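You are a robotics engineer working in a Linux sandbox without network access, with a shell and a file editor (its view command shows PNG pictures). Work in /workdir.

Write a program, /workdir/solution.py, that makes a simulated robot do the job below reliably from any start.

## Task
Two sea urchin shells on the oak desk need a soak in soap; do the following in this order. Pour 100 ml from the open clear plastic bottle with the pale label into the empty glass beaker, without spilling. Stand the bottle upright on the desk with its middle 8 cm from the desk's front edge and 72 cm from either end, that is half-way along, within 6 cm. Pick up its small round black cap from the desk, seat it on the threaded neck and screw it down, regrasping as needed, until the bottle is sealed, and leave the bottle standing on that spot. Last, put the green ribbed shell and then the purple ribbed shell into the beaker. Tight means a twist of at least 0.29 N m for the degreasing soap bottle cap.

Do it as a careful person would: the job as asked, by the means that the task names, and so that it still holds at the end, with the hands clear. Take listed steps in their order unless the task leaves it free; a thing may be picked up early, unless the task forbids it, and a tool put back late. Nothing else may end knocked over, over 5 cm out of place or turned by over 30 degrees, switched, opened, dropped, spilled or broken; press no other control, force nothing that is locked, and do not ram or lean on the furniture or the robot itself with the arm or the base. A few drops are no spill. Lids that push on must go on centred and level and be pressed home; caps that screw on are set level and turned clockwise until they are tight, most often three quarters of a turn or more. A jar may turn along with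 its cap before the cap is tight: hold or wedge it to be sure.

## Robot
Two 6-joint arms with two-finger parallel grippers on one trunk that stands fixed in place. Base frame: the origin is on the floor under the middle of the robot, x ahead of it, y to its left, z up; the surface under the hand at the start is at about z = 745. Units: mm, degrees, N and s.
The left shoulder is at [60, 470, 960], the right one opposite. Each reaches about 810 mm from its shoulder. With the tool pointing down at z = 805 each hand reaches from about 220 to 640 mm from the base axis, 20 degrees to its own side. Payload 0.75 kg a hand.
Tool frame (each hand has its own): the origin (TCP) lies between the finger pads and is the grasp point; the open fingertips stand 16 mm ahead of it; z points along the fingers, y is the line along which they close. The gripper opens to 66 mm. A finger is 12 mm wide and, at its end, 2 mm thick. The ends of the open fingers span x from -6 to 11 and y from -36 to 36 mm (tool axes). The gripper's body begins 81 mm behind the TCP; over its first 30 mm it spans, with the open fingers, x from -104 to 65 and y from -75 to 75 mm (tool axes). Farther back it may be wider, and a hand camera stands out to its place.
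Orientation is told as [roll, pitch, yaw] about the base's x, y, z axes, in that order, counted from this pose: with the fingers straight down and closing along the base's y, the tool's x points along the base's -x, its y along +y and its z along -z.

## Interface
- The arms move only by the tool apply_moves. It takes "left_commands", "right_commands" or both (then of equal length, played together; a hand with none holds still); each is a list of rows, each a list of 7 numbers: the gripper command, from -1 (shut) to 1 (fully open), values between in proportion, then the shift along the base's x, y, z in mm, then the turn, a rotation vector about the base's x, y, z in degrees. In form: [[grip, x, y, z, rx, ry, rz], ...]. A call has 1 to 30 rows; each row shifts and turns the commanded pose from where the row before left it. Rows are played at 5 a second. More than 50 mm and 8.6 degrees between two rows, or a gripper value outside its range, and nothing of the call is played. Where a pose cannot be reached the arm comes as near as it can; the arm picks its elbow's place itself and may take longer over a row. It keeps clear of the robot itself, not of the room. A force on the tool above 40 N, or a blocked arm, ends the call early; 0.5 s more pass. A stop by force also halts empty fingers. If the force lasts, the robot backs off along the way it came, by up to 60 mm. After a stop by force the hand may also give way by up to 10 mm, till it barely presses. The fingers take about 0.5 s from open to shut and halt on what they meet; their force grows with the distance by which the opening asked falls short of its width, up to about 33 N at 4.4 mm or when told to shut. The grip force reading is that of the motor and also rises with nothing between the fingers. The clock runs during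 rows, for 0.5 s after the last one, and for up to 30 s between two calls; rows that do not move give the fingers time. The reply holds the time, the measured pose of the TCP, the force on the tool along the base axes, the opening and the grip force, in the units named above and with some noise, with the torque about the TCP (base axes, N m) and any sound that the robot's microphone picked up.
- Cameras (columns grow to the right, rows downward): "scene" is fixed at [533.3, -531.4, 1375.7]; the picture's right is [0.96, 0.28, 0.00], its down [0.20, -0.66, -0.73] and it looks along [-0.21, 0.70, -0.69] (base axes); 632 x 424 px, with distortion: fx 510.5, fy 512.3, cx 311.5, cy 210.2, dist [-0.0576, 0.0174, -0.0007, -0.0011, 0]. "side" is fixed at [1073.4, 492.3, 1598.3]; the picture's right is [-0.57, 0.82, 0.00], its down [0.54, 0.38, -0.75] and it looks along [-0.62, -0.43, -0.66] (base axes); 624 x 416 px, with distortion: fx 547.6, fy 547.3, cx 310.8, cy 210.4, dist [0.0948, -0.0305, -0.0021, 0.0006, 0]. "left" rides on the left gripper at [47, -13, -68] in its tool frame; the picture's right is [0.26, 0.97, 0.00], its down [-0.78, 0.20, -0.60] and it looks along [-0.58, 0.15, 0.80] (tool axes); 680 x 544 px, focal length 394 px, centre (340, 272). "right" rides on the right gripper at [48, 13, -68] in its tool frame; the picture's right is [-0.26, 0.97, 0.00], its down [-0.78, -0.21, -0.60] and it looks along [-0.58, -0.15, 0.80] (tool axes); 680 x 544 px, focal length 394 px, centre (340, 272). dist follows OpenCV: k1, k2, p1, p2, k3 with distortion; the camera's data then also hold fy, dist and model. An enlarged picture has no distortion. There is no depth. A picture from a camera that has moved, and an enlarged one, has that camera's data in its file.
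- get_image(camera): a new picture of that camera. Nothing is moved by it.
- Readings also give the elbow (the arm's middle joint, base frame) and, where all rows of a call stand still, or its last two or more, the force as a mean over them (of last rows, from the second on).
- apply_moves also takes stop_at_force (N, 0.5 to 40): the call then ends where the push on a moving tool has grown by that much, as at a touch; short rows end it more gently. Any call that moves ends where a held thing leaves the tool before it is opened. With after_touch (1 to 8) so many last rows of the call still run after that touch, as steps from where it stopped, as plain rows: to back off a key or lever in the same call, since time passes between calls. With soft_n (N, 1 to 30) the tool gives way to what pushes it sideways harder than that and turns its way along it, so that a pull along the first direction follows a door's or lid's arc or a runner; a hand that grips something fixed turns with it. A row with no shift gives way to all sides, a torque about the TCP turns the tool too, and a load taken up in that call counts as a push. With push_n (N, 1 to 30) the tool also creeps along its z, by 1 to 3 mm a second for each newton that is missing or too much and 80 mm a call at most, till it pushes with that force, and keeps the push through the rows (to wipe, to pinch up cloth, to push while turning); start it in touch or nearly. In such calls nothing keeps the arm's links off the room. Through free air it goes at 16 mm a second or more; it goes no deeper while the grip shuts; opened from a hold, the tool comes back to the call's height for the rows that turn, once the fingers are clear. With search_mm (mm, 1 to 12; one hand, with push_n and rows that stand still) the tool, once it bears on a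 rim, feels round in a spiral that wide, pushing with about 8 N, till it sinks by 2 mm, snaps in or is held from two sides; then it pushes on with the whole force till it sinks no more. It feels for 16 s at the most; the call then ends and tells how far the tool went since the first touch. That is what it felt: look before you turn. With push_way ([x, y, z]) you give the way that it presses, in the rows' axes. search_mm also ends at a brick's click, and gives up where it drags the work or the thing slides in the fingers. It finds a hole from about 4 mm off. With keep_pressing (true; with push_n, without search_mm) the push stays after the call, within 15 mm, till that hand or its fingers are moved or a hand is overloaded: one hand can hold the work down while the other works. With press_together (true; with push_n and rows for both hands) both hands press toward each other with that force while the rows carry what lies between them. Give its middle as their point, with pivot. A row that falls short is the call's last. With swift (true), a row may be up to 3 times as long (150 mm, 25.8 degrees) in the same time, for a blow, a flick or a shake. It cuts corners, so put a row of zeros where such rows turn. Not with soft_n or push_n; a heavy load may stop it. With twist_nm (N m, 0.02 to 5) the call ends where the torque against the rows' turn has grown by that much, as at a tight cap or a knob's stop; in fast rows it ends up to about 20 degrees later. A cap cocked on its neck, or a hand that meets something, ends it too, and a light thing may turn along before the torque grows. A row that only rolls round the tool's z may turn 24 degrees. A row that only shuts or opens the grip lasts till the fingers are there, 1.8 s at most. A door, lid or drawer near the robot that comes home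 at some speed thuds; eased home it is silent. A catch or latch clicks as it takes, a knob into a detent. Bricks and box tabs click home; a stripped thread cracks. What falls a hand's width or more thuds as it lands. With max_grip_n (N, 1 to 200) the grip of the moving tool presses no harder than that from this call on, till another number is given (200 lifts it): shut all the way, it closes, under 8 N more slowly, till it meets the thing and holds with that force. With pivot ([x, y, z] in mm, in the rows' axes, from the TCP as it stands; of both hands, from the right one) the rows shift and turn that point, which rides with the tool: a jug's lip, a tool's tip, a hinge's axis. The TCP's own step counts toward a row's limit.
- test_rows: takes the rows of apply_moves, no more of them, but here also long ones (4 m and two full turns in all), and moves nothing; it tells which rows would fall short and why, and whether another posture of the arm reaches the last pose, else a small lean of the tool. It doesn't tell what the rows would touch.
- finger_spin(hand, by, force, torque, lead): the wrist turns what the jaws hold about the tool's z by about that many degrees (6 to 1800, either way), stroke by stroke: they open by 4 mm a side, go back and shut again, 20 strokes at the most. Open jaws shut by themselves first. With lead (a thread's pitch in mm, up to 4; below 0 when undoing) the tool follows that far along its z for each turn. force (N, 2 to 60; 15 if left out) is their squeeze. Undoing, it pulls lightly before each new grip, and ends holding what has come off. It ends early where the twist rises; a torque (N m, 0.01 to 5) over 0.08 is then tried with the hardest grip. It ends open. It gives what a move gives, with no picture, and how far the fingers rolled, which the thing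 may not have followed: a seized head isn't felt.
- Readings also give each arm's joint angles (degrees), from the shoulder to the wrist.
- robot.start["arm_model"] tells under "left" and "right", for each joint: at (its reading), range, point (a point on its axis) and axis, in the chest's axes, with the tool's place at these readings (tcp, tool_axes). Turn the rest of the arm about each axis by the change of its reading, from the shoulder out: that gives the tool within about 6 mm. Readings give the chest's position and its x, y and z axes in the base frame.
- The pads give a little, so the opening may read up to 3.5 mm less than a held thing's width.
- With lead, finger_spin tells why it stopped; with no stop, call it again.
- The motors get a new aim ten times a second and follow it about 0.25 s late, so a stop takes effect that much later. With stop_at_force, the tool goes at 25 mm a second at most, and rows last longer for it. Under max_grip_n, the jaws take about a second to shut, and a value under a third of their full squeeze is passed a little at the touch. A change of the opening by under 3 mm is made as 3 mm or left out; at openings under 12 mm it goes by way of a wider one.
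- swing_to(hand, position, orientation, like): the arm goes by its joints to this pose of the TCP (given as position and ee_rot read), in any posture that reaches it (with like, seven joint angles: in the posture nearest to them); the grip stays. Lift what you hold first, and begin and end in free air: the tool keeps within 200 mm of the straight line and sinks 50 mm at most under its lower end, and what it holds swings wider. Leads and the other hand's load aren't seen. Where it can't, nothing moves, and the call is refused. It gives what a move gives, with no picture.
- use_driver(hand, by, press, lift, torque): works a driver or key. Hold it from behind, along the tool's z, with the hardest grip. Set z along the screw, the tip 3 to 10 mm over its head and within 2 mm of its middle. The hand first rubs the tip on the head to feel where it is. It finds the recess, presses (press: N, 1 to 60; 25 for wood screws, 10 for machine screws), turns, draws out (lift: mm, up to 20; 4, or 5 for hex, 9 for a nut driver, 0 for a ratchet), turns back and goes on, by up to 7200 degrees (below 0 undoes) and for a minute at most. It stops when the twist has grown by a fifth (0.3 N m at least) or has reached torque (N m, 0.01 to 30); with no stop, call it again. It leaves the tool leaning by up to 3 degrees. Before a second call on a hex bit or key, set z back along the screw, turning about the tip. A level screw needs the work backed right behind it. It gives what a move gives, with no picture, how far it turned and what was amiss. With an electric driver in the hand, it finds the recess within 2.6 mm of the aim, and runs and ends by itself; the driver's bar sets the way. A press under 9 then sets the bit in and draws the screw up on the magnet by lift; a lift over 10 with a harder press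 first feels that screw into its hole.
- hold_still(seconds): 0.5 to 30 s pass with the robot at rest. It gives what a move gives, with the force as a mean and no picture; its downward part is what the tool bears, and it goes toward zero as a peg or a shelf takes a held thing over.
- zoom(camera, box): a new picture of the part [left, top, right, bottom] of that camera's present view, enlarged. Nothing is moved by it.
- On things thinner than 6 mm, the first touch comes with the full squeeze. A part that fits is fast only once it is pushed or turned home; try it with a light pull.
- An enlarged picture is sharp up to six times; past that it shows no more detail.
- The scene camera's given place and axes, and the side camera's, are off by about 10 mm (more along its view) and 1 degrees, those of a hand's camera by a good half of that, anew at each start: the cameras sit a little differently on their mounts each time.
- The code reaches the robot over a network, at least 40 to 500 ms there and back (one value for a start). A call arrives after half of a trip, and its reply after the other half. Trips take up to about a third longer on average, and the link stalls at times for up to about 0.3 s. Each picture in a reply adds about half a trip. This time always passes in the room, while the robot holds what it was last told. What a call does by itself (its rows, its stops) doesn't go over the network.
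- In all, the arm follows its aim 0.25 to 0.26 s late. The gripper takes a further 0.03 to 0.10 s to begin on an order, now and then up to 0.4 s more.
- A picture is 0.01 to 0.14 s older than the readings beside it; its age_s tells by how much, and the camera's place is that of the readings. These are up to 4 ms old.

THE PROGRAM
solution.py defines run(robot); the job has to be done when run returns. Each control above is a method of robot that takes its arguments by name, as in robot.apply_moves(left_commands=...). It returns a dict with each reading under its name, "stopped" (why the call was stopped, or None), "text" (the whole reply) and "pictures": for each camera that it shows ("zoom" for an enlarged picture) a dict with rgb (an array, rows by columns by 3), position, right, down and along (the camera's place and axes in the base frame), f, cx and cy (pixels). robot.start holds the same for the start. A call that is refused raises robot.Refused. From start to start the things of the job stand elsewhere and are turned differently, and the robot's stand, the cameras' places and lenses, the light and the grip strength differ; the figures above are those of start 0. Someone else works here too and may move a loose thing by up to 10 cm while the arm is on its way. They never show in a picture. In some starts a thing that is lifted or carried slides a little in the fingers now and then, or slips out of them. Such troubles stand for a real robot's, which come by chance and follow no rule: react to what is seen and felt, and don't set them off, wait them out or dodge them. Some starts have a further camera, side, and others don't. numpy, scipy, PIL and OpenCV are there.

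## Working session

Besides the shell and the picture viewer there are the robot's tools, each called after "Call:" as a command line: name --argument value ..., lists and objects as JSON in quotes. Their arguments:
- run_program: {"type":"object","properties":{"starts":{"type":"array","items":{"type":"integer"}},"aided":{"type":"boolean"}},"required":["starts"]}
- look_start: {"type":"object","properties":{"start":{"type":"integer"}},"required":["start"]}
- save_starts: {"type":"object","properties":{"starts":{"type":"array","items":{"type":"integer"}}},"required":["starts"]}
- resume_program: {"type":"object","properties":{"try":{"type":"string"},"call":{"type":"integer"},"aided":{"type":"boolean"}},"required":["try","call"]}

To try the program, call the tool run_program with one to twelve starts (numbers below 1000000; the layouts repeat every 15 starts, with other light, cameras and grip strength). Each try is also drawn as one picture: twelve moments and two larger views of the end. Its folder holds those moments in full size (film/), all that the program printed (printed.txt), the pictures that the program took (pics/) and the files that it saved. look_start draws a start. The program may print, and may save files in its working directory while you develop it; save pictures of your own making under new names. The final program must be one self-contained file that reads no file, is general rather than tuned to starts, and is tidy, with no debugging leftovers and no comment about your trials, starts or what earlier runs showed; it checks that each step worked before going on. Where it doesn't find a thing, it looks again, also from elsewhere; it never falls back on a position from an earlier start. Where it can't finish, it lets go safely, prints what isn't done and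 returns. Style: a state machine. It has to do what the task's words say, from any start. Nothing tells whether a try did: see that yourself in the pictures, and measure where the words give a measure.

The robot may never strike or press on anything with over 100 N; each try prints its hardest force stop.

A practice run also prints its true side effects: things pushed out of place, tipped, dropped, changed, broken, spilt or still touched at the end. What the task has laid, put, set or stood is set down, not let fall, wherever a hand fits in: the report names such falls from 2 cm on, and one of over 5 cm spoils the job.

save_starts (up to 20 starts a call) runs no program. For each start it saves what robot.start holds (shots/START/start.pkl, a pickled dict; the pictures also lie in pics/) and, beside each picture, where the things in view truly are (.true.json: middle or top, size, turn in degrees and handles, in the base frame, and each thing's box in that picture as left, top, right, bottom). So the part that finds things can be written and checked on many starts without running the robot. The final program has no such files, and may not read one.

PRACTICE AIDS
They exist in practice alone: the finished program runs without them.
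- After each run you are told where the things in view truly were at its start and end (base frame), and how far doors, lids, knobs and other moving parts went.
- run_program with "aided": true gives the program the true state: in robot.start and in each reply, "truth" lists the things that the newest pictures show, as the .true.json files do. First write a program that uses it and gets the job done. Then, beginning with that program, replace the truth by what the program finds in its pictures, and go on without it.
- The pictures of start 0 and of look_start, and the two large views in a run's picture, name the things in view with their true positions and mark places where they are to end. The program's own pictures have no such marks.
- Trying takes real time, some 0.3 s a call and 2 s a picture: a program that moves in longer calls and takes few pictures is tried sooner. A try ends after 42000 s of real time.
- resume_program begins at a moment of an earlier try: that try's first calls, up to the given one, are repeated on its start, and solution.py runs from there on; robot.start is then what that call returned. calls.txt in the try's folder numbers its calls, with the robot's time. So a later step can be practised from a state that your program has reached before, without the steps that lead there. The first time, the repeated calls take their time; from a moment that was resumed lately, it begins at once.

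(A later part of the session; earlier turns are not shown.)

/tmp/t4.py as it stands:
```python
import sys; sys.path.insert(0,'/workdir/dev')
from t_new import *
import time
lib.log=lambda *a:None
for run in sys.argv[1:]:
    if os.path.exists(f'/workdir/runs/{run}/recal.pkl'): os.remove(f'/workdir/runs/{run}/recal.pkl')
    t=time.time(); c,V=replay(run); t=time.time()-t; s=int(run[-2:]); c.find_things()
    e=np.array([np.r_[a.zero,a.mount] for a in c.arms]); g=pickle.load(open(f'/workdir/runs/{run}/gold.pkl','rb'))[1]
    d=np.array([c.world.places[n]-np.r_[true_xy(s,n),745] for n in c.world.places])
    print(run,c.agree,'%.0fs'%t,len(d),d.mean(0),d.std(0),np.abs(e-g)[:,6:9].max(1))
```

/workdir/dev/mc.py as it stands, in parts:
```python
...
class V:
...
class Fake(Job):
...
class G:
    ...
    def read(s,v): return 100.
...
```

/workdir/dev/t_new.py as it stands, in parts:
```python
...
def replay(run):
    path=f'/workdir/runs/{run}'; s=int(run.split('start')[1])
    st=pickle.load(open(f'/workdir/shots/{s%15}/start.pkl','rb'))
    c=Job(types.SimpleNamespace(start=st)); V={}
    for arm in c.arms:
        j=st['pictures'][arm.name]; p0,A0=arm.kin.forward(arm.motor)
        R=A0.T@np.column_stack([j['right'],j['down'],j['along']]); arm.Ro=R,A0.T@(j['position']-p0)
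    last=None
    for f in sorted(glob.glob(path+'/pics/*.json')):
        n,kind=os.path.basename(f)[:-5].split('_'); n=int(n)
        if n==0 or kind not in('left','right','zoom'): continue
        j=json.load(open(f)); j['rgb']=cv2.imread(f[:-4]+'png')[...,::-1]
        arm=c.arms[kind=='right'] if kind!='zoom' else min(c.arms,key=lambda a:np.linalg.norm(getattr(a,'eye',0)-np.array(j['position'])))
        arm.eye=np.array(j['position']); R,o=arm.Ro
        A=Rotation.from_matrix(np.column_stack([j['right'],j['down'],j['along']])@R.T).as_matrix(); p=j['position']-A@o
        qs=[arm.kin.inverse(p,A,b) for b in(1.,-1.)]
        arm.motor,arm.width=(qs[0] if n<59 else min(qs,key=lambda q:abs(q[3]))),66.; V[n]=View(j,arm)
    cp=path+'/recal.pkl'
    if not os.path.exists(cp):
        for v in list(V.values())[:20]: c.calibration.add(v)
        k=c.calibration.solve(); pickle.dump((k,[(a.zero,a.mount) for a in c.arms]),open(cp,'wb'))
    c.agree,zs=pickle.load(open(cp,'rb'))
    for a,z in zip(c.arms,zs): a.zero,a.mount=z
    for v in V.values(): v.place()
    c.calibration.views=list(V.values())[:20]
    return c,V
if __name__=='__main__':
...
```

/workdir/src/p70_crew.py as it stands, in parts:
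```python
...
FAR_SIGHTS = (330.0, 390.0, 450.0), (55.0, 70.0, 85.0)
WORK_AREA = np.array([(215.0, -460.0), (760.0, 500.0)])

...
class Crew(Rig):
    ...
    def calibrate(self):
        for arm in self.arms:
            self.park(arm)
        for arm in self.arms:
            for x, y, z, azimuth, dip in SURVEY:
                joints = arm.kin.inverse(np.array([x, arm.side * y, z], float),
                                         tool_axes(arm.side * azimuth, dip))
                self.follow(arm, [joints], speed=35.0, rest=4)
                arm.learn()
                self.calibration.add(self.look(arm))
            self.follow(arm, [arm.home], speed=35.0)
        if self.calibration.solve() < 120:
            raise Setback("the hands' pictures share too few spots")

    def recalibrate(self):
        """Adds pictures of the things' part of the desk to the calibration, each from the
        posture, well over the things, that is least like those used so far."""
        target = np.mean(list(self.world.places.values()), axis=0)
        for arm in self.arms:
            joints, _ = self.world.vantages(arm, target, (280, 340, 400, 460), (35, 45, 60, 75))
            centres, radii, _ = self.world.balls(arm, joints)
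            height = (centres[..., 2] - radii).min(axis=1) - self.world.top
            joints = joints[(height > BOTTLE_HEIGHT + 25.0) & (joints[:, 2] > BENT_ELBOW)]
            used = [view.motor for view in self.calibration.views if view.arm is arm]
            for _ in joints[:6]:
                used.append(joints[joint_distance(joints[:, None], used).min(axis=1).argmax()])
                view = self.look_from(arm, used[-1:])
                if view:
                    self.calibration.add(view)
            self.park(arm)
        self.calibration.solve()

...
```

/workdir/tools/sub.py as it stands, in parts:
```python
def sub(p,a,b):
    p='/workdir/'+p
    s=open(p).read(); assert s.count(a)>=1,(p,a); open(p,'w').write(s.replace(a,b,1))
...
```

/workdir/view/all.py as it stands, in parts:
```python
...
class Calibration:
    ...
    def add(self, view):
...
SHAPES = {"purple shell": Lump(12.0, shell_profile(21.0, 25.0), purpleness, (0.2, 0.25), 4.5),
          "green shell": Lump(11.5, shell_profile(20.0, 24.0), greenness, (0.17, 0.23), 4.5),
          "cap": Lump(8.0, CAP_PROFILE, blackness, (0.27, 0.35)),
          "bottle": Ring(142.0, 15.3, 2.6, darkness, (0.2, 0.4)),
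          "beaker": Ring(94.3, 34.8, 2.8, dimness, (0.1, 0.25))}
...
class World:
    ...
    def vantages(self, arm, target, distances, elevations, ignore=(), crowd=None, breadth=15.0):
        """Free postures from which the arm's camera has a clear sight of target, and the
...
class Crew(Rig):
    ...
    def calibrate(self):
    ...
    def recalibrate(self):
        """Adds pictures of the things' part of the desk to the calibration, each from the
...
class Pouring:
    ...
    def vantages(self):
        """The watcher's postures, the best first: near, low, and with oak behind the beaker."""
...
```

```bash
cd /workdir && cat src/p80_pour.py src/p85_cap.py; ls runs/*/gold.pkl
```

```text
# ---------------------------------------------------------------------------
# Pouring
# ---------------------------------------------------------------------------

# For each tilt, where the lip goes: how far short of the beaker's axis, how far over its rim.
TILTS = (0.0, 20.0, 40.0, 55.0, 65.0, 75.0, 85.0, 100.0)
LIP_SHORT = (88.0, 66.0, 42.0, 24.0, 14.0, 12.0, 11.0, 9.0)
LIP_OVER = (98.0, 98.0, 89.0, 70.0, 52.0, 33.0, 22.0, 17.0)
POURING_HOLDS = [Hold.planned("bottle", dip, 75.0, (0.0, 0.0, -5.0), -1.0) for dip in (16.0, 23.0)]


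def pour_pose(hold, beaker, azimuth, side, tilt):
    """The tool's pose for the bottle tilted to the hand's left (side 1) or right (-1)."""
    tilt = np.asarray(tilt, float)
    frame = axis_turn(2, azimuth)
    axes = frame @ axis_turn(0, -side * tilt) @ hold.upright
    lip = hold.foot + np.array([0.0, side * NECK_RADIUS, BOTTLE_HEIGHT]) @ hold.upright
    short, over = (np.interp(tilt, TILTS, table)[..., None] for table in (LIP_SHORT, LIP_OVER))
    aim = beaker + (SHAPES["beaker"].height + over) * UP - side * short * frame[..., 1]
    return aim - axes @ lip, axes


@dataclass
class PourWay:
    cost: float
    azimuth: float
    side: float


def pour_ways(world, arm, hold, start):
    """Ways to tilt the bottle, brought from start, over the beaker; the best come first."""
    beaker, ways = world.places["beaker"], []
    azimuths, awkward = azimuths_for(arm, beaker, 50.0)
    for side in (1.0, -1.0):
        places, axes = pour_pose(hold, beaker, azimuths[:, None], side, np.arange(0.0, 105.0, 8.0))
        joints = arm.kin.inverse(places, axes, hold.bend)
        in_sight = 3.0 * side * arm.side        # the bottle had best be beyond the watcher
        cost = awkward + in_sight + 0.02 * level_distance(places[:, 0], start) + np.maximum(
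            way_cost(world, arm, joints, 5.0, opening=58.0, load=NO_LOAD, ignore=("bottle",)),
            way_cost(world, arm, joints, 8.0, opening=58.0, load=hold.load,
                     ignore=("bottle", "beaker")))
        ways += [PourWay(*way, side) for way in zip(cost, azimuths) if np.isfinite(way[0])]
    return sorted(ways, key=lambda way: way.cost)


class Gauge:
    """Reads the beaker's content in the pictures of a camera that stands still.

    On the near wall the surface shows as a thin bright line, and the glass bottom as two,
    where the dark soap begins. On the far wall the soap ends at the height of the surface."""

    RADIUS, ML_PER_MM = 32.85, 3.39
    STEP = 0.2
    HEIGHTS = np.arange(-8.0, 66.0, STEP)

    def __init__(self, foot):
        self.foot = foot
        self.bottom_seen = np.zeros_like(self.HEIGHTS)      # the best sign of it at each height

    def walls(self, view):
        """Log colours on the near and on the far wall, along slightly slanted level lines:
        by height, slant and spoke."""
        across = np.linspace(-1.0, 1.0, 33)
        spokes = self.RADIUS * heading(bearing(self.foot - view.origin) + 42.0 * across)
        heights = self.HEIGHTS[:, None, None] + np.outer(np.linspace(-3.0, 3.0, 25), across)
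        rungs = self.foot + heights[..., None] * UP
        logs = np.log(cv2.GaussianBlur(view.rgb.astype(np.float32), (0, 0), 1.0) + 8.0)
        return [sampled(logs, view.project(points).reshape(len(rungs), -1, 2)).reshape(rungs.shape)
                for points in (rungs - spokes, rungs + spokes)]

    def above(self, values, height):
        return values.take(np.arange(len(values)) + round(height / self.STEP), axis=0, mode="clip")

    @staticmethod
    def share(contrast):
        """About what share of each line's spokes has a clear contrast."""
        return np.nan_to_num(np.tanh(contrast / 0.15)).clip(0.0).mean(axis=-1)

    def fall(self, values):
        """How much the values fall from just under each height to just over it."""
        return self.above(values, -0.8) - self.above(values, 0.8)

    def read(self, view):
        """The content in ml; 0 while there is no more than a puddle."""
        near, far = self.walls(view)
        grey, heights = near.mean(axis=-1), self.HEIGHTS
        line = self.share(grey - np.maximum(self.above(grey, -0.8), self.above(grey, 0.8)))
        begins = self.share(0.3 * self.fall(near[..., 0])).max(axis=1)
        ends = self.share(-self.fall(far[..., 0]) - 0.03).max(axis=1)
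        bottom_seen = np.maximum(self.bottom_seen, (line + self.above(line, -1.4)).max(axis=1)
                                 + ndimage.maximum_filter1d(begins, 9))
        bottom = heights[(bottom_seen * (np.abs(heights - 3.0) < 8.0)).argmax()]
        surface = line.max(axis=1) + 0.5 * ndimage.maximum_filter1d(ends, 21)
        surface *= (heights > bottom + 6.5) & (heights < 62.0)
        content = self.ML_PER_MM * (heights[surface.argmax()] - bottom) * (surface.max() > 0.72)
        if content > 45.0:          # a puddle's rim may pass for the bottom
            self.bottom_seen = bottom_seen
        return content


class Pouring:
    """One pour, watched by the other hand's camera.

    The soap clings in the neck until the bottle is tipped some degrees past the tilt at
    which it stops running. So the bottle is tipped slowly until the first gush comes;
    for the rest it is tipped briefly too far and left at the tilt that gives the amount."""

    FIRST_TILT, LAST_TILT = 76.0, 104.0
    BLIND_TILT = 95.0               # with nothing seen by then, the watcher looks from elsewhere
    ML_PER_DEGREE = 10.5
    CLING = 7.5                     # degrees from where it stops to where it starts anew
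    FIRST_GUSH, CLOSE_ENOUGH = 26.0, 5.0

    def __init__(self, crew, arm, way, before=None):
        """If a pour was broken off, before is that one."""
        self.crew, self.arm, self.way = crew, arm, way
        self.watcher = crew.other(arm)
        self.beaker = crew.world.places["beaker"]
        self.tilt = self.content = 0.0
        self.stops_at = before.stops_at if before else 0.0
        self.blind_sights = before.blind_sights if before else []
        self.width = self.overview = self.gauge = None
        self.reads = []

    def pose(self, tilt):
        return pour_pose(self.arm.hold, self.beaker, self.way.azimuth, self.way.side, tilt)

    def joints(self, tilts):
        return self.arm.kin.inverse(*self.pose(tilts), self.arm.hold.bend)

    def crowd(self):
        """Balls over all that the pouring arm sweeps through."""
        return self.crew.world.balls(self.arm, self.joints(np.arange(0.0, 105.0, 13.0)))

    def vantages(self):
        """The watcher's postures, the best first: near, low, and with oak behind the beaker."""
        world, target = self.crew.world, self.beaker + 30.0 * UP
        joints, eyes = world.vantages(self.watcher, target, (230, 280, 340, 400, 470),
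                                      (15, 20, 26, 33), ("beaker",), self.crowd(), 34.0)
        sights = unit(target - eyes)
        cost = (np.abs(np.degrees(np.arcsin(-sights[:, 2])) - 20.0)
                + 0.06 * np.linalg.norm(target - eyes, axis=1)
                + 25.0 * (sights @ world.desk.inward).clip(0.0)
                + 0.04 * joint_distance(joints, self.watcher.joints)
                + sum(50.0 * (sights @ blind > 0.95) for blind in self.blind_sights))
        return joints[np.argsort(cost)]

    def watchable(self):
        """Whether the watcher can check the beaker's place from above, then watch it fill."""
        rim = self.beaker + SHAPES["beaker"].height * UP
        above, _ = self.crew.world.vantages(self.watcher, rim, *RIM_SIGHTS, ("beaker",),
                                            self.crowd())
        return len(above) > 10 and len(self.vantages()) > 10

    def picture(self):
        corners = np.vstack([circle(42.0, 12) + self.beaker + z * UP for z in (-5.0, 90.0)])
        return self.crew.zoom(self.overview, corners)

    def swing(self, tilt):
        count = int(abs(tilt - self.tilt) / 4.0) + 2
        path = self.joints(np.linspace(self.tilt, tilt, count)[1:])
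        self.crew.follow(self.arm, path, speed=20.0, rest=3)
        self.tilt = tilt

    def tip(self, *tilts):
        """Plays one row for each tilt, if the bottle still sits in the fingers as it did."""
        if abs(self.arm.width - self.width) > 1.6:
            raise BadHold("the bottle has slid in the fingers")
        self.crew.send(self.arm, self.arm.orders_along(self.joints(np.array(tilts))))
        self.tilt = tilts[-1]

    def await_calm(self):
        """Reads the beaker's content once nothing more is running into it."""
        for _ in range(12):
            view = self.picture()
            before, self.content = self.content, self.gauge.read(view)
            self.crew.keep("g%d" % self.crew.robot.count, view); self.reads.append(round(self.content))
            if abs(self.content - before) < 2.0:
                return
            self.crew.pause(1.0)

    def check_places(self):
        """Has the watcher check that the beaker is still there, and that the bottle sits in
        the fingers as it was gripped. Gives the beaker's place as the watcher sees it."""
        crew, arm = self.crew, self.arm
        foot = arm.hold.point(arm.pose)
        bottle, view = crew.measure("bottle", foot, self.watcher, SLANT_SIGHTS,
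                                    crew.world.balls(arm, arm.joints, load=NO_LOAD))
        log("watcher sees bottle", None if bottle is None else bottle - foot); crew.keep("collar", view)
        beaker, _ = crew.measure("beaker", self.beaker, self.watcher, RIM_SIGHTS, self.crowd())
        log("watcher sees", None if beaker is None else beaker - self.beaker)
        if beaker is None:
            raise Missing("beaker")
        if level_distance(beaker, self.beaker) > 12.0:
            crew.world.places["beaker"] = beaker
            raise Setback("the beaker has been moved")
        expected = [foot, foot + beaker - self.beaker]      # the arms' measures differ a little
        if bottle is None or level_distance(expected, bottle).min() > 9.0:
            raise BadHold("the bottle has slid in the fingers")
        self.width = arm.width
        return beaker

    def aim(self):
        """Brings the bottle's mouth over the beaker, and takes the watcher to where it has a
        good sight of the beaker's lower half."""
        crew = self.crew
        crew.carry(self.arm, *self.pose(0.0))
        crew.ring("carried", self.arm)
        seen = self.check_places()
        self.swing(self.FIRST_TILT)
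        crew.settle(self.arm, self.joints(self.tilt), 1.0)
        crew.ring("tilted", self.arm)
        rim = circle(60.0, 8) + seen + SHAPES["beaker"].height * UP
        crew.confirm("beaker", [crew.zoom(crew.look(self.watcher), rim)], foot=seen)
        crew.go(self.watcher, self.vantages()[0], within=3.0)
        self.overview, self.gauge = crew.look(self.watcher), Gauge(seen)

    def fill(self):
        """Pours until the beaker holds the amount; what it holds is then in content."""
        self.await_calm()
        limit = min(self.BLIND_TILT + 3.0 * len(self.blind_sights), self.LAST_TILT)
        while self.content < self.FIRST_GUSH and self.tilt < limit:
            self.tip(*[self.tilt + 1.0] * 3)
            self.await_calm()
            self.stops_at = max(self.stops_at, self.tilt)
        log("first gush", self.tilt, self.reads); self.reads = []
        if self.content < self.FIRST_GUSH:
            self.blind_sights.append(unit(self.beaker + 30.0 * UP - self.overview.origin))
            raise Setback("no soap is seen in the beaker")
        if self.tilt < self.stops_at - 2.0:
            self.swing(self.stops_at - 2.0)
        if self.content < POUR_ML - 35.0:
            rest = self.stops_at + (POUR_ML - 12.0 - self.content) / self.ML_PER_DEGREE
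            self.gush(max(self.stops_at + self.CLING, rest), 3, rest)
        cling = self.CLING
        while self.content < POUR_ML - self.CLOSE_ENOUGH:
            if self.stops_at > self.LAST_TILT or cling > 2.0 * self.CLING:
                raise Setback("no more soap comes")
            cling += 0.7 * (self.gush(self.stops_at + cling, 1, self.stops_at - 2.0) < 2.5)

    def gush(self, peak, rows, rest):
        """Tips the bottle to peak for so many rows, then back to rest; gives the gain in ml."""
        before = self.content
        self.tip((self.tilt + peak) / 2.0, *[peak] * rows, (peak + rest) / 2.0, rest, rest)
        self.await_calm()
        log("tip", "%.1f %.1f %.1f" % (self.stops_at, peak - self.stops_at, rest), rows, self.reads); self.reads = []
        if self.content < before - 10.0:
            raise Missing("beaker", "no longer shows what was in it")
        self.stops_at += (self.content - before) / self.ML_PER_DEGREE
        return self.content - before


# ---------------------------------------------------------------------------
# Capping
# ---------------------------------------------------------------------------

COLLAR_DEPTH = BOTTLE_HEIGHT - SHAPES["bottle"].height
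CAP_OUTLINE = Outline([(17.0, -7.8), (17.0, 7.0), (16.0, 8.0)])
NECK_OUTLINE = Outline([(17.0, -1.3), (17.0, 0.0)], [(14.0, 0.0), (14.0, 16.5)])
# Level holds of the standing bottle, which leave room over its neck.
STEADYING_HOLDS = [Hold.planned("bottle", dip, height, (0.0, 0.0, -2.0), -1.0)
                   for dip, height in ((9.0, 80.0), (16.0, 72.0))]


@dataclass
class CapWay:
    cost: float
    steadying: Grasp        # of the bottle, by the other hand
    hold: Hold              # of the cap
    stroke: np.ndarray      # the azimuths through which the hand turns the cap


def strokes(world, arm, hold, top, crowd):
    """The best stroke (cost, azimuths) by which this hold turns a cap on the bottle."""
    azimuths = bearing(top - arm.kin.shoulder) + np.arange(100.0, -101.0, -10.0)
    feet = top + np.array([-14.0, 10.0, 35.0])[:, None] * UP
    joints = arm.kin.inverse(*hold.pose(feet, azimuths[:, None]), hold.bend)
    costs = way_cost(world, arm, joints, opening=50.0, load=NO_LOAD, crowd=crowd,
                     ignore=("bottle", "cap"))
    ways = [(costs[first:first + count].max() + 60.0 / (count - 1), azimuths[first:first + count])
            for count in (6, 8, 10, 13) for first in range(len(azimuths) - count + 1)]
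    return min(ways, key=lambda way: way[0])


def cap_ways(world, foot):
    """Ways to steady the bottle that stands at foot with one hand and cap it with the other."""
    world, cap = world.imagined("bottle", foot), world.places["cap"]
    for holder, capper in itertools.permutations(world.arms):
        grasps = [(grasp_at(world, capper, hold, cap, extra).cost, extra, hold)
                  for hold, extra in fingertip_holds("cap")]
        grasps = sorted((g for g in grasps if np.isfinite(g[0])), key=lambda g: g[0])[:5]
        for steady in STEADYING_HOLDS:
            azimuths, costs = approaches(world, holder, steady, foot)
            for k in np.argsort(costs)[:np.isfinite(costs).sum()][:9:2]:
                joints = holder.kin.inverse(*steady.pose(foot, azimuths[k]), steady.bend)
                crowd = world.balls(holder, joints, 56.0, NO_LOAD)
                for _, extra, hold in grasps:
                    cost, stroke = strokes(world, capper, hold, foot + BOTTLE_HEIGHT * UP, crowd)
                    if np.isfinite(cost):
                        cost = grasp_at(world, capper, hold, cap, cost + extra, crowd=crowd).cost
                        steadying = Grasp(costs[k], holder, steady, foot, azimuths[k])
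                        yield CapWay(costs[k] + cost, steadying, hold, stroke)


def cap_in_hand(view, pose, hold):
    """Where the hand's own view shows the middle of the held cap, and by how much it has
    swivelled between the pads."""
    expected = hold.point(pose, SHAPES["cap"].height)
    fits = []
    for swivel, reach in itertools.product((0, -2, 2, -5, 5, -9, 9, -16, 16, -25, 25), (2.0, 10.0)):
        axis = pose[1] @ axis_turn(1, swivel) @ hold.axis
        middle, fit = CAP_OUTLINE.fit(view, expected, axis, reach)
        unlikely = 0.003 * abs(swivel) + 0.006 * np.linalg.norm(middle - expected)
        fits.append((fit - unlikely, middle, swivel))
    return max(fits, key=lambda fit: fit[0])[1:]


class Capping:
    """Seats the held cap on the bottle, which the other hand steadies, and screws it down."""

    SEATED = -7.0           # a cap that is lower than this has slid over the neck
    AIM_SHORT = 0.5         # the arm yields outward as it bears down
    FIRM, TIGHT = 0.33, 0.55    # twists as read, which includes some of the wrist's friction
    LEAST_TURN, MOST_TURN = 95.0, 900.0

    def __init__(self, crew, arm, stroke):
        self.crew, self.arm, self.stroke = crew, arm, stroke
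        self.hold, self.as_taken = arm.hold, replace(arm.hold)
        self.top = np.r_[crew.world.places["bottle"][:2], arm.hold.taken_from[2] + BOTTLE_HEIGHT]
        self.cap_height = None      # once it sits on the neck
        self.turned = self.turned_firmly = 0.0

    def pose(self, height, azimuth):
        """The tool's pose with the cap's lower edge this far over the bottle's top."""
        return self.hold.pose(self.top + height * UP, azimuth)

    def joints(self, height, azimuths):
        return self.arm.kin.inverse(*self.pose(height, np.array(azimuths)), self.hold.bend)

    @property
    def height(self):
        return (self.hold.point(self.arm.pose) - self.top)[2]

    @property
    def twist(self):
        """The torque with which the cap resists being turned."""
        along = self.arm.pose[1][:, 2]
        return self.arm.moment @ along / along[2]

    def report(self, tag):
        arm = self.arm
        log(tag, "t %.0f" % self.crew.reply["t"], self.hold.point(arm.pose) - self.top, "az %.0f" % self.hold.azimuth(arm.pose[1]),
            "w", arm.width, self.crew.reply["stopped"], self.crew.tr("bottle"))

    def measure_cap(self):
        """Notes how the cap sits in the fingers; gives the picture, with the cap left out."""
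        view, hold, (place, axes) = self.crew.look(self.arm), self.hold, self.arm.pose
        self.crew.keep("cap%d" % self.crew.robot.count, view)
        middle, swivel = cap_in_hand(view, (place, axes), hold)
        log("cap in hand", (middle - hold.point((place, axes), 8.0)) @ axes, swivel)
        hold.upright = hold.upright @ axis_turn(1, -swivel)
        hold.foot = (middle - place) @ axes - SHAPES["cap"].height * hold.axis
        if (np.linalg.norm(hold.foot - self.as_taken.foot) > 6.0
                or hold.axis @ self.as_taken.axis < 0.98):
            hold.upright, hold.foot = self.as_taken.upright, self.as_taken.foot
            raise BadHold("the cap has slid in the fingers")
        CAP_OUTLINE.hide(view, middle, axes @ hold.axis)
        return view

    def line_up(self):
        """Brings the cap closely over the neck, measuring both in the same pictures."""
        arm, azimuth = self.arm, self.stroke[0]
        self.measure_cap()
        for height in (9.0, 4.0, 3.5, 3.0):
            self.crew.ease(arm, *self.pose(height, azimuth), within=0.15 * height)
            view = self.measure_cap()
            collar, fit = NECK_OUTLINE.fit(view, self.top - COLLAR_DEPTH * UP, UP, 6.0)
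            log("neck", collar + COLLAR_DEPTH * UP - self.top, "%.2f" % fit)
            if fit > 0.45:
                self.top = collar + COLLAR_DEPTH * UP - self.AIM_SHORT * heading(azimuth)
            self.report("over")
            if self.height < 6.0 and level_distance(self.hold.point(arm.pose), self.top) < 0.6:
                return

    def wall_brightness(self, view):
        """How bright the view is where the lower half of the cap's wall should be."""
        edge = self.hold.point(self.arm.pose)
        wall = edge + 17.0 * heading(bearing(view.origin - edge) + np.arange(-45.0, 46.0, 3.0))
        pixels = view.project([wall + 3.0 * UP, wall + 6.0 * UP])
        return np.nanmean(sampled(tones(view), pixels)[..., 0])

    def lower(self):
        """Lowers the cap, and tells whether it has slid over the neck, rather than given
        way in the fingers. If it bears on the rim, the hand feels for the way."""
        crew, arm, azimuth = self.crew, self.arm, self.stroke[0]
        dark = self.wall_brightness(crew.look(arm))
        crew.glide(arm, *self.pose(-9.0, azimuth), speed=2.5, rest=3)
        self.report("first")
        if self.height < -5.0:
            crew.glide(arm, *self.pose(-15.0, azimuth), speed=2.5, rest=3)
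            self.report("seated")
        if self.height > self.SEATED:
            crew.feel_down(arm)
            self.report("searched")
        view = crew.look(arm); crew.keep("down%d" % crew.robot.count, view)
        _, swivel = cap_in_hand(view, arm.pose, self.hold)
        log("cap down", _ - 8.0 * UP - self.top, swivel, "wall %.2f %.2f" % (dark, self.wall_brightness(view)))
        return (self.height < self.SEATED and abs(swivel) < 10.0
                and self.wall_brightness(view) < dark + 0.3)

    def seat(self):
        """Sets the cap on the neck."""
        self.measure_cap()
        self.crew.carry(self.arm, *self.pose(32.0, self.stroke[0]))
        for _ in range(3):
            self.line_up()
            if self.lower():
                self.arm.hold, self.cap_height = None, self.height
                return
            self.take_off()
        raise BadHold("the cap does not slide over the neck")

    def take_off(self):
        """Turns the cap back and lifts it off."""
        self.arm.hold = self.hold
        self.turn_back(self.height)
        self.crew.glide(self.arm, *self.pose(32.0, self.stroke[0]), speed=6.0)

    def turn_back(self, height):
        """Turns the hand about the neck to the start of its stroke."""
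        middle = self.stroke.mean()
        now = middle + wrapped(self.hold.azimuth(self.arm.pose[1]) - middle)
        path = self.joints(height, np.linspace(now, self.stroke[0], 12))
        self.crew.follow(self.arm, path, rest=2)

    def regrip(self):
        """Takes hold of the cap on the neck at the start of a stroke."""
        crew, arm = self.crew, self.arm
        crew.set_grip(arm, 52.0)
        if np.linalg.norm(self.hold.point(arm.pose) - self.top) > 25.0:
            crew.go(arm, self.joints(35.0, self.stroke[0]), within=2.0)
            crew.ease(arm, *self.pose(self.cap_height, self.stroke[0]))
        self.turn_back(self.cap_height)
        crew.settle(arm, self.joints(self.cap_height, self.stroke[0]), 1.0)
        crew.squeeze(arm, "cap", 200.0)

    def turn(self):
        """One stroke, pressing lightly; tells whether the cap is tight. If the fingers
        are too weak for TIGHT, they slip on the cap at a twist that is still enough."""
        azimuths = np.arange(self.stroke[0] - 5.0, self.stroke[-1] - 1.0, -5.0)
        path, twist, tight = self.joints(self.cap_height - 3.0, azimuths), 0.0, False
        trace = []
        while len(path) and not tight:
            part, path = np.split(path, [1 if twist > 0.2 else 3])
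            self.crew.send(self.arm, self.arm.orders_along(part))
            before, twist = twist, self.twist
            self.turned += 5.0 * len(part)
            self.turned_firmly += 5.0 * (twist > self.FIRM)
            tight = (before > 0.2 and twist > self.TIGHT) or self.turned_firmly >= 25.0
            trace.append("%.0f:%.2f" % (self.turned, twist))
        log(*trace); self.report("turned")
        self.cap_height = max(self.height, self.cap_height - 1.3)
        return tight

    def screw(self):
        """Turns the cap stroke by stroke until it is tight."""
        self.regrip()
        while not self.turn():
            if self.turned > self.MOST_TURN:
                self.take_off()
                raise BadHold("the cap does not take the thread")
            self.regrip()
        if self.turned < self.LEAST_TURN:
            self.take_off()
            raise BadHold("the cap is cocked")
        self.crew.set_grip(self.arm, 52.0)
        self.crew.keep("tight", self.crew.look(self.arm))
runs/030_start57/gold.pkl
runs/030_start59/gold.pkl
runs/030_start63/gold.pkl
runs/030_start68/gold.pkl
runs/030_start69/gold.pkl
runs/030_start70/gold.pkl
runs/030_start71/gold.pkl
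runs/030_start72/gold.pkl
runs/032_start73/gold.pkl
runs/032_start74/gold.pkl
runs/032_start75/gold.pkl
runs/032_start76/gold.pkl
runs/032_start77/gold.pkl
runs/032_start78/gold.pkl
runs/032_start79/gold.pkl
runs/032_start80/gold.pkl
runs/032_start81/gold.pkl
runs/032_start82/gold.pkl
runs/032_start83/gold.pkl
runs/032_start84/gold.pkl
```

```bash
cd /workdir && python - <<'E'
s=open('dev/t_new.py').read()
s=s.replace("""    if not os.path.exists(cp):
        for v in list(V.values())[:20]: c.calibration.add(v)
""","""    for v in list(V.values())[:20]: c.calibration.add(v)
    if not os.path.exists(cp):
""").replace("    c.calibration.views=list(V.values())[:20]\n","")
open('dev/t_new.py','w').write(s)
E
cd dev; (OMP_NUM_THREADS=1 timeout 560 python /tmp/t4.py 032_start73 032_start74 032_start75 032_start76 032_start81 > /tmp/a.txt 2>&1 &) ; OMP_NUM_THREADS=1 timeout 560 python /tmp/t4.py 032_start77 032_start78 032_start79 032_start80 032_start84 > /tmp/b.txt 2>&1; sleep 10; cat /tmp/a.txt /tmp/b.txt; cat mc.py
```

```text
032_start73 1429 8s 5 [ 5.49 -4.06 -2.98] [1.85 1.98 0.36] [0.56 0.73]
032_start74 1487 8s 5 [-6.38 -4.27 -2.53] [1.88 0.83 0.82] [0.21 0.73]
032_start75 2404 7s 5 [ 1.24 -0.52 -1.19] [0.53 0.22 0.08] [0.21 0.1 ]
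032_start76 1704 7s 5 [-6.01  1.51 -0.07] [0.41 0.52 0.57] [1.29 1.8 ]
032_start81 2308 7s 5 [-5.49 -1.61 -1.04] [0.83 0.76 0.74] [2.65 0.6 ]
032_start77 2296 8s 5 [-7.87 -3.62 -3.27] [1.99 1.   0.53] [0.38 0.23]
032_start78 1673 7s 5 [-0.37  0.93  0.39] [0.69 0.62 0.34] [0.39 1.47]
032_start79 1633 7s 5 [-9.58  0.71 -1.14] [0.84 0.33 0.41] [0.52 0.8 ]
032_start80 1844 7s 5 [-10.06   0.74  -0.22] [0.41 1.03 0.3 ] [0.47 2.29]
032_start84 2190 8s 5 [ 2.33 -8.2   0.01] [1.74 1.16 0.32] [0.67 1.95]
"""planner Monte Carlo with a kinematic fake robot"""
from lib import *
import lib,time,traceback,io
FAULT=float(os.environ.get('FAULT',0))
class FakeRobot:
    class Refused(Exception): pass
    def __init__(s,start): s.start=start; s.count=0
class V:
    def __init__(s,arm):
        p,a=arm.pose; s.origin=p+a@arm.camera; s.axes=a; s.arm=arm; s.rgb=None
class Fake(Job):
    def __init__(s,seed,move=0.5,quiet=True):
        s.lay=seed%15; r=s.rng=np.random.default_rng(seed)
        super().__init__(FakeRobot(pickle.load(open(f'/workdir/shots/{s.lay}/start.pkl','rb'))))
        for a in s.arms:
            a.zero=r.normal(0,1,6)*ERROR_SPREAD[:6]*.9; a.mount=r.normal(0,1,6)*ERROR_SPREAD[6:]*.8
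            a.motor=a.home-a.zero; a.order=a.motor.copy()
        sh=np.r_[r.normal(0,5,2),0.]; w=s.world; w.top=745+r.normal(0,2)
        s.true={n:np.r_[true_xy(s.lay,n),w.top]+sh for n in NAMES[1:]}
        w.places={n:p.copy() for n,p in s.true.items()}
        w.desk=Desk(np.r_[true_xy(s.lay,'goal'),w.top]+sh+np.r_[r.normal(0,4,2),0],heading(LAY[s.lay][0]+90.))
        s.mover=r.choice(NAMES[1:]) if r.random()<move else None; s.moved=None
        s.slide=r.choice(['bottle','cap']) if r.random()<.3*move else None
        s.reply={'t':0,'stopped':None,'left_gripper_force':0,'right_gripper_force':0}; s.events=[]; s.state=None; s.worst=(99,None); s.twist=0; s.swings=0; s.faults=0
    def checkpoint(s,state): s.state=state; s.events.append(state)
    def keep(s,*a): pass
    def ring(s,*a): pass
    def tr(s,*a): return ''
    def pause(s,t): pass
    def call(s,*a,**k): pass
    def look(s,arm): return V(arm)
    def zoom(s,v,p): return v
    def send(s,arm,orders,rest=0,**o):
        orders=arm.playable(orders)
        if np.isnan(orders).any(): raise RuntimeError('nan order')
        if np.abs(np.r_[arm.order[4],orders[:,4]]).min()<5 and len(orders)>1 and np.ptp(orders,axis=0).max()>3: s.events.append('LIMP')
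        lo,hi=arm.kin.limits.T
        if (orders<lo-1).any() or (orders>hi+1).any(): s.events.append('LIMIT%s'%np.flatnonzero(((orders<lo-1)|(orders>hi+1)).any(0)))
        if s.rng.random()<FAULT and s.faults<3:
            s.faults+=1; s.move(arm,orders[:s.rng.integers(1,len(orders)+1)]); s.events.append('F:'+s.state)
            if arm.hold and s.rng.random()<.4 and not (s.pouring and s.pouring.tilt):
                s.events.append('F:slip'); raise Missing(arm.hold.name,'has slipped out of the fingers')
            raise Setback('injected')
        s.move(arm,orders)
    def move(s,arm,orders):
        q=orders+arm.zero; w=s.world
        ign=[n for n in w.places if n=='bottle' and (s.holder is not None or 'bottle' in s.state) or n in s.state.replace('shell','green shell purple shell') or n=='beaker' and s.state in('drop_shell','check_shell')]
        c,r,tips=w.balls(arm,q); g=w.gaps(c,r,ign,w.crowd(arm) if s.state not in('seat_cap','screw_cap','free_bottle') or not arm.hold else None).min()
        if g<s.worst[0]: s.worst=(round(float(g),1),s.state)
        arm.order=orders[-1]; arm.motor=orders[-1].copy(); s.reply['t']+=.2*len(orders)+.6
        if s.state=='screw_cap' and arm.width<40: s.twist+=len(orders); a=arm.pose[1][:,2]; arm.moment=a*a[2]*(.6 if s.twist>56 else 0)
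        if arm.hold and s.state in("take_bottle","take_cap","take_shell","drop_shell","stand_bottle","pass_shell",'aim_bottle','seat_cap','pour'):
            under=w.top-(arm.hold.point(arm.pose)[2])
            if under>0: arm.motor=arm.solve(arm.pose[0]+under*UP,arm.pose[1])-arm.zero
    def feel_down(s,arm): pass
    def anchor(s,arm): pass
    def swing(s,arm,order): s.swings+=1; s.move(arm,np.linspace(arm.order,order,5))
    def set_grip(s,arm,opening,force=0): arm.width=opening
    def squeeze(s,arm,name,force=None): arm.width={'bottle':54,'cap':32.5}.get(name,40.)
    def let_go(s,arm):
        if arm.hold: s.true[arm.hold.name]=np.r_[arm.hold.point(arm.pose)[:2],s.world.top]
        super().let_go(arm)
    def spot(s,name,views,z,area=None,free=None):
        if name not in s.world.places:
            if s.slide=='bottle': s.slide=None; s.events.append('slide'); return None if len(views)>9 else s.carrier.hold.point(s.carrier.pose)+[15,0,0]
            return s.carrier.hold.point(s.carrier.pose)
        return s.true[name].copy()
    def confirm(s,name,views,free=None,foot=None):
        if name==s.mover:
            s.mover=None; w=s.world
            for _ in range(100):
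                p=s.true[name]+heading(s.rng.uniform(0,360))*s.rng.uniform(30,100)
                if 45<w.desk.depth(p)<270 and p[0]>260 and all(level_distance(p,f)>SOLIDS[n][0][0]+SOLIDS[name][0][0]+25 for n,f in w.places.items() if n!=name):
                    s.moved=(name,(p-s.true[name]).round()[:2].tolist()); s.true[name]=p; raise Missing(name)
        return s.true[name].copy()
    def shift_in_hand(s,arm,view):
        if s.slide==arm.hold.name and s.rng.random()<.6: s.slide=None; s.events.append('slide'); return np.array([6.,0,0])
        return np.zeros(3)
class G:
    backdrop=100
    def __init__(s,*a): pass
    def read(s,v): return 100.
    RADIUS=32.85
def fill(s): s.swing(98.); s.content=100
lib.Gauge=G; Pouring.fill=fill; Pouring.picture=lambda s:None; lib.log=lambda *a:None
lib.refine=lambda sh,v,c,*a,**k:(c,1.,1.); lib.shows_afloat=lambda *a:True
Arm.lead=lambda s,m,w:np.zeros(6); Fake.kept={'gend':None}
def _cih(view,pose,hold): return hold.point(pose,8.)+pose[1]@CUR[0].shift_in_hand(CUR[0].carrier,view)*1.5,0
lib.cap_in_hand=_cih; Outline.hide=lambda *a:None; Outline.fit=lambda s,v,c,a,r:(c,.8); CUR=[None]
Capping.wall_brightness=lambda s,v: 1.0*(s.height<0 and s.crew.rng.random()<float(os.environ.get('MISS',0)))
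lib.wall_stripes=lambda *a:1; lib.have_shifted=lambda a,b: CUR[0].rng.random()<float(os.environ.get("SLID",0))
def one(seed,move):
    f=CUR[0]=Fake(seed,move); t=time.time(); out=io.StringIO()
    try:
        with contextlib.redirect_stdout(out): f.run('take_bottle')
    except Exception: out.write(traceback.format_exc()[-700:])
    lines=[l for l in out.getvalue().splitlines() if not l.startswith('Poured') and 'no longer' not in l and 'has slid' not in l and 'is done' not in l and 'Not done' not in l and 'been moved' not in l and 'injected' not in l and 'slipped' not in l]
    lines=[f'{n}x {l}' for l,n in collections.Counter(lines).items()]
    odd=[e for e in set(f.events) if e[0] in 'LF' or e in('slide','pass_shell')]
    return f,'%d L%d %s t%.0f cpu%.0f sw%d worst %s %s %s %s'%(seed,seed%15,'ok' if not f.to_do else 'FAIL',f.reply['t'],time.time()-t,f.swings,f.worst,f.moved or '',odd or '',' | '.join(lines))
if __name__=='__main__':
    from multiprocessing import Pool
    a,b,move=int(sys.argv[1]),int(sys.argv[2]),float(sys.argv[3]); every=len(sys.argv)>4
    def job(s): return one(s,move)[1]
    with Pool(2) as p:
        res=p.map(job,range(a,b),1)
    for r in res:
        if every or 'FAIL' in r or 'x ' in r or "'L" in r or 'worst (-' in r: print(r[:420])
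    print(sum('FAIL' in r for r in res),'fail of',len(res))
```

```bash
cd /workdir/dev && cat > t_recal.py <<'E'
from mc import *
import types
def one_(seed):
    f=Fake(seed,0); f.state='survey'
    class Cal:
        views=[]
        def add(s,v): s.views=s.views+[v]
        def solve(s): return 1000
    f.calibration=Cal()
    def look(arm):
        v=V(arm); v.motor=arm.motor.copy(); return v
    f.look=look
    t=time.time(); f.calibrate(); t0=f.reply['t']; w0=f.worst; f.worst=(99,None); sw=f.swings; n0=len(f.events)
    f.recalibrate()
    vs=f.calibration.views[20:]
    return '%d n=%s t%.0f cpu%.0f sw%d worst %s %s ev %s eyes %s'%(seed,[sum(v.arm is a for v in vs) for a in f.arms],f.reply['t']-t0,time.time()-t,f.swings-sw,w0[0],f.worst[0],set(f.events[n0:]), np.array([v.origin for v in vs]).round().astype(int).tolist() if seed in(0,11) else '')
if __name__=='__main__':
    from multiprocessing import Pool
    with Pool(2) as p:
        for r in p.map(one_,range(30),1): print(r)
E
OMP_NUM_THREADS=1 timeout 560 python t_recal.py
```

```text
0 n=[6, 6] t145 cpu1 sw9 worst 99 36.7 ev set() eyes [[215, 82, 1069], [366, 279, 1069], [215, 82, 1069], [456, 271, 1026], [215, 82, 1069], [613, 312, 1069], [445, -317, 1069], [456, -276, 1026], [215, 82, 1069], [256, 71, 1026], [485, -167, 1038], [445, -317, 1069]]
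1 n=[6, 6] t107 cpu0 sw3 worst 54.1 40.0 ev set() eyes 
2 n=[6, 6] t118 cpu0 sw9 worst 94.6 88.1 ev set() eyes 
3 n=[6, 6] t119 cpu0 sw5 worst 53.8 45.0 ev set() eyes 
4 n=[6, 6] t119 cpu0 sw6 worst 58.4 31.1 ev set() eyes 
5 n=[6, 6] t113 cpu0 sw3 worst 57.3 34.6 ev set() eyes 
6 n=[6, 6] t148 cpu1 sw11 worst 56.2 58.4 ev set() eyes 
7 n=[6, 6] t125 cpu0 sw0 worst 62.6 38.5 ev set() eyes 
8 n=[6, 6] t93 cpu0 sw0 worst 55.0 99 ev set() eyes 
9 n=[0, 0] t0 cpu0 sw0 worst 76.3 99 ev set() eyes 
10 n=[6, 0] t54 cpu0 sw3 worst 63.2 99.0 ev set() eyes 
11 n=[6, 6] t131 cpu0 sw10 worst 54.6 44.6 ev set() eyes [[423, 162, 1069], [260, 118, 1069], [363, 59, 1142], [193, 67, 1069], [423, 162, 1069], [260, 118, 1069], [223, 37, 1027], [223, 37, 1027], [338, -16, 1039], [338, -16, 1039], [338, -16, 1039], [338, -16, 1039]]
12 n=[6, 6] t163 cpu0 sw21 worst 56.3 30.3 ev set() eyes 
13 n=[6, 6] t130 cpu0 sw13 worst 54.8 37.9 ev set() eyes 
14 n=[6, 6] t122 cpu0 sw4 worst 55.1 47.4 ev set() eyes 
15 n=[6, 6] t135 cpu0 sw10 worst 99 36.7 ev set() eyes 
16 n=[6, 6] t105 cpu0 sw8 worst 52.8 83.5 ev set() eyes 
17 n=[6, 6] t132 cpu0 sw15 worst 99 81.7 ev set() eyes 
18 n=[6, 6] t118 cpu0 sw10 worst 57.9 78.2 ev set() eyes 
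19 n=[6, 6] t152 cpu0 sw13 worst 60.8 59.4 ev set() eyes 
20 n=[6, 6] t101 cpu0 sw4 worst 59.5 31.9 ev set() eyes 
21 n=[6, 6] t140 cpu0 sw11 worst 61.9 63.2 ev set() eyes 
22 n=[6, 6] t128 cpu0 sw5 worst 53.5 39.6 ev set() eyes 
23 n=[6, 6] t92 cpu0 sw0 worst 50.7 94.7 ev set() eyes 
24 n=[0, 0] t0 cpu0 sw0 worst 77.5 99 ev set() eyes 
25 n=[6, 0] t61 cpu0 sw3 worst 64.1 74.2 ev set() eyes 
26 n=[6, 5] t118 cpu0 sw6 worst 56.9 91.6 ev set() eyes 
27 n=[6, 6] t155 cpu0 sw18 worst 62.4 77.1 ev set() eyes 
28 n=[6, 6] t157 cpu0 sw14 worst 56.2 25.5 ev set() eyes 
29 n=[6, 6] t125 cpu0 sw9 worst 59.3 30.5 ev set() eyes 
```

```bash
cd /workdir && cat > /tmp/e.py <<'E'
from sub import sub
sub('src/p70_crew.py','''            joints, _ = self.world.vantages(arm, target, (280, 340, 400, 460), (35, 45, 60, 75))
''','''            joints, _ = self.world.vantages(arm, target, *HIGH_SIGHTS, ignore=SHAPES)
''')
sub('src/p70_crew.py','''WORK_AREA = np''','''HIGH_SIGHTS = (280.0, 340.0, 400.0, 460.0), (35.0, 45.0, 60.0, 75.0)
WORK_AREA = np''')
sub('src/p70_crew.py','solve() < 120','solve() < 200')
E
cat tools/sub.py; PYTHONPATH=tools python /tmp/e.py; cd dev; OMP_NUM_THREADS=1 timeout 560 python t_recal.py | cut -c1-80; cat /tmp/stub.py
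```

```text
def sub(p,a,b):
    p='/workdir/'+p
    s=open(p).read(); assert s.count(a)>=1,(p,a); open(p,'w').write(s.replace(a,b,1))
def between(p,a,b,new):
    p='/workdir/'+p
    s=open(p).read(); i=s.index(a); j=s.index(b,i) if b else len(s); open(p,'w').write(s[:i]+new+s[j:])
0 n=[6, 6] t153 cpu0 sw9 worst 99 70.9 ev set() eyes [[215, 82, 1069], [366, 279
1 n=[6, 6] t125 cpu0 sw6 worst 54.1 29.0 ev set() eyes 
2 n=[6, 6] t167 cpu0 sw11 worst 94.6 72.1 ev set() eyes 
3 n=[6, 6] t132 cpu0 sw5 worst 53.8 45.0 ev set() eyes 
4 n=[6, 6] t120 cpu0 sw6 worst 58.4 52.4 ev set() eyes 
5 n=[6, 6] t123 cpu0 sw7 worst 57.3 42.4 ev set() eyes 
6 n=[6, 6] t160 cpu0 sw17 worst 56.2 56.0 ev set() eyes 
7 n=[6, 6] t111 cpu0 sw0 worst 62.6 28.3 ev set() eyes 
8 n=[6, 6] t141 cpu0 sw5 worst 55.0 32.7 ev set() eyes 
9 n=[6, 6] t127 cpu0 sw7 worst 76.3 53.0 ev set() eyes 
10 n=[6, 6] t153 cpu0 sw14 worst 63.2 28.1 ev set() eyes 
11 n=[6, 6] t130 cpu0 sw10 worst 54.6 87.2 ev set() eyes [[423, 162, 1069], [260
12 n=[6, 6] t146 cpu0 sw14 worst 56.3 35.5 ev set() eyes 
13 n=[6, 6] t143 cpu0 sw17 worst 54.8 83.5 ev set() eyes 
14 n=[6, 6] t123 cpu0 sw4 worst 55.1 74.4 ev set() eyes 
15 n=[6, 6] t144 cpu0 sw8 worst 99 94.4 ev set() eyes 
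16 n=[6, 6] t112 cpu0 sw5 worst 52.8 59.2 ev set() eyes 
17 n=[6, 6] t170 cpu0 sw18 worst 99 57.7 ev set() eyes 
18 n=[6, 6] t124 cpu0 sw10 worst 57.9 65.1 ev set() eyes 
19 n=[6, 6] t157 cpu0 sw13 worst 60.8 37.0 ev set() eyes 
20 n=[6, 6] t117 cpu0 sw8 worst 59.5 31.4 ev set() eyes 
21 n=[6, 6] t149 cpu0 sw10 worst 61.9 68.1 ev set() eyes 
22 n=[6, 6] t129 cpu0 sw5 worst 53.5 29.7 ev set() eyes 
23 n=[6, 6] t159 cpu0 sw13 worst 50.7 66.8 ev set() eyes 
24 n=[6, 6] t157 cpu0 sw9 worst 77.5 89.6 ev set() eyes 
25 n=[6, 6] t154 cpu0 sw10 worst 64.1 31.1 ev set() eyes 
26 n=[6, 6] t152 cpu0 sw6 worst 56.9 72.9 ev set() eyes 
27 n=[6, 6] t131 cpu0 sw20 worst 62.4 39.3 ev set() eyes 
28 n=[6, 6] t173 cpu0 sw19 worst 56.2 45.4 ev set() eyes 
29 n=[6, 6] t149 cpu0 sw21 worst 59.3 75.0 ev set() eyes 
import sys; sys.path.insert(0,'/workdir/dev')
import lib
def run(robot): lib.dev_run(robot,cached=False)
```

```bash
cd /workdir && cp /tmp/stub.py solution.py && cd dev && python -c "import lib" && echo ok
```

```text
ok
```

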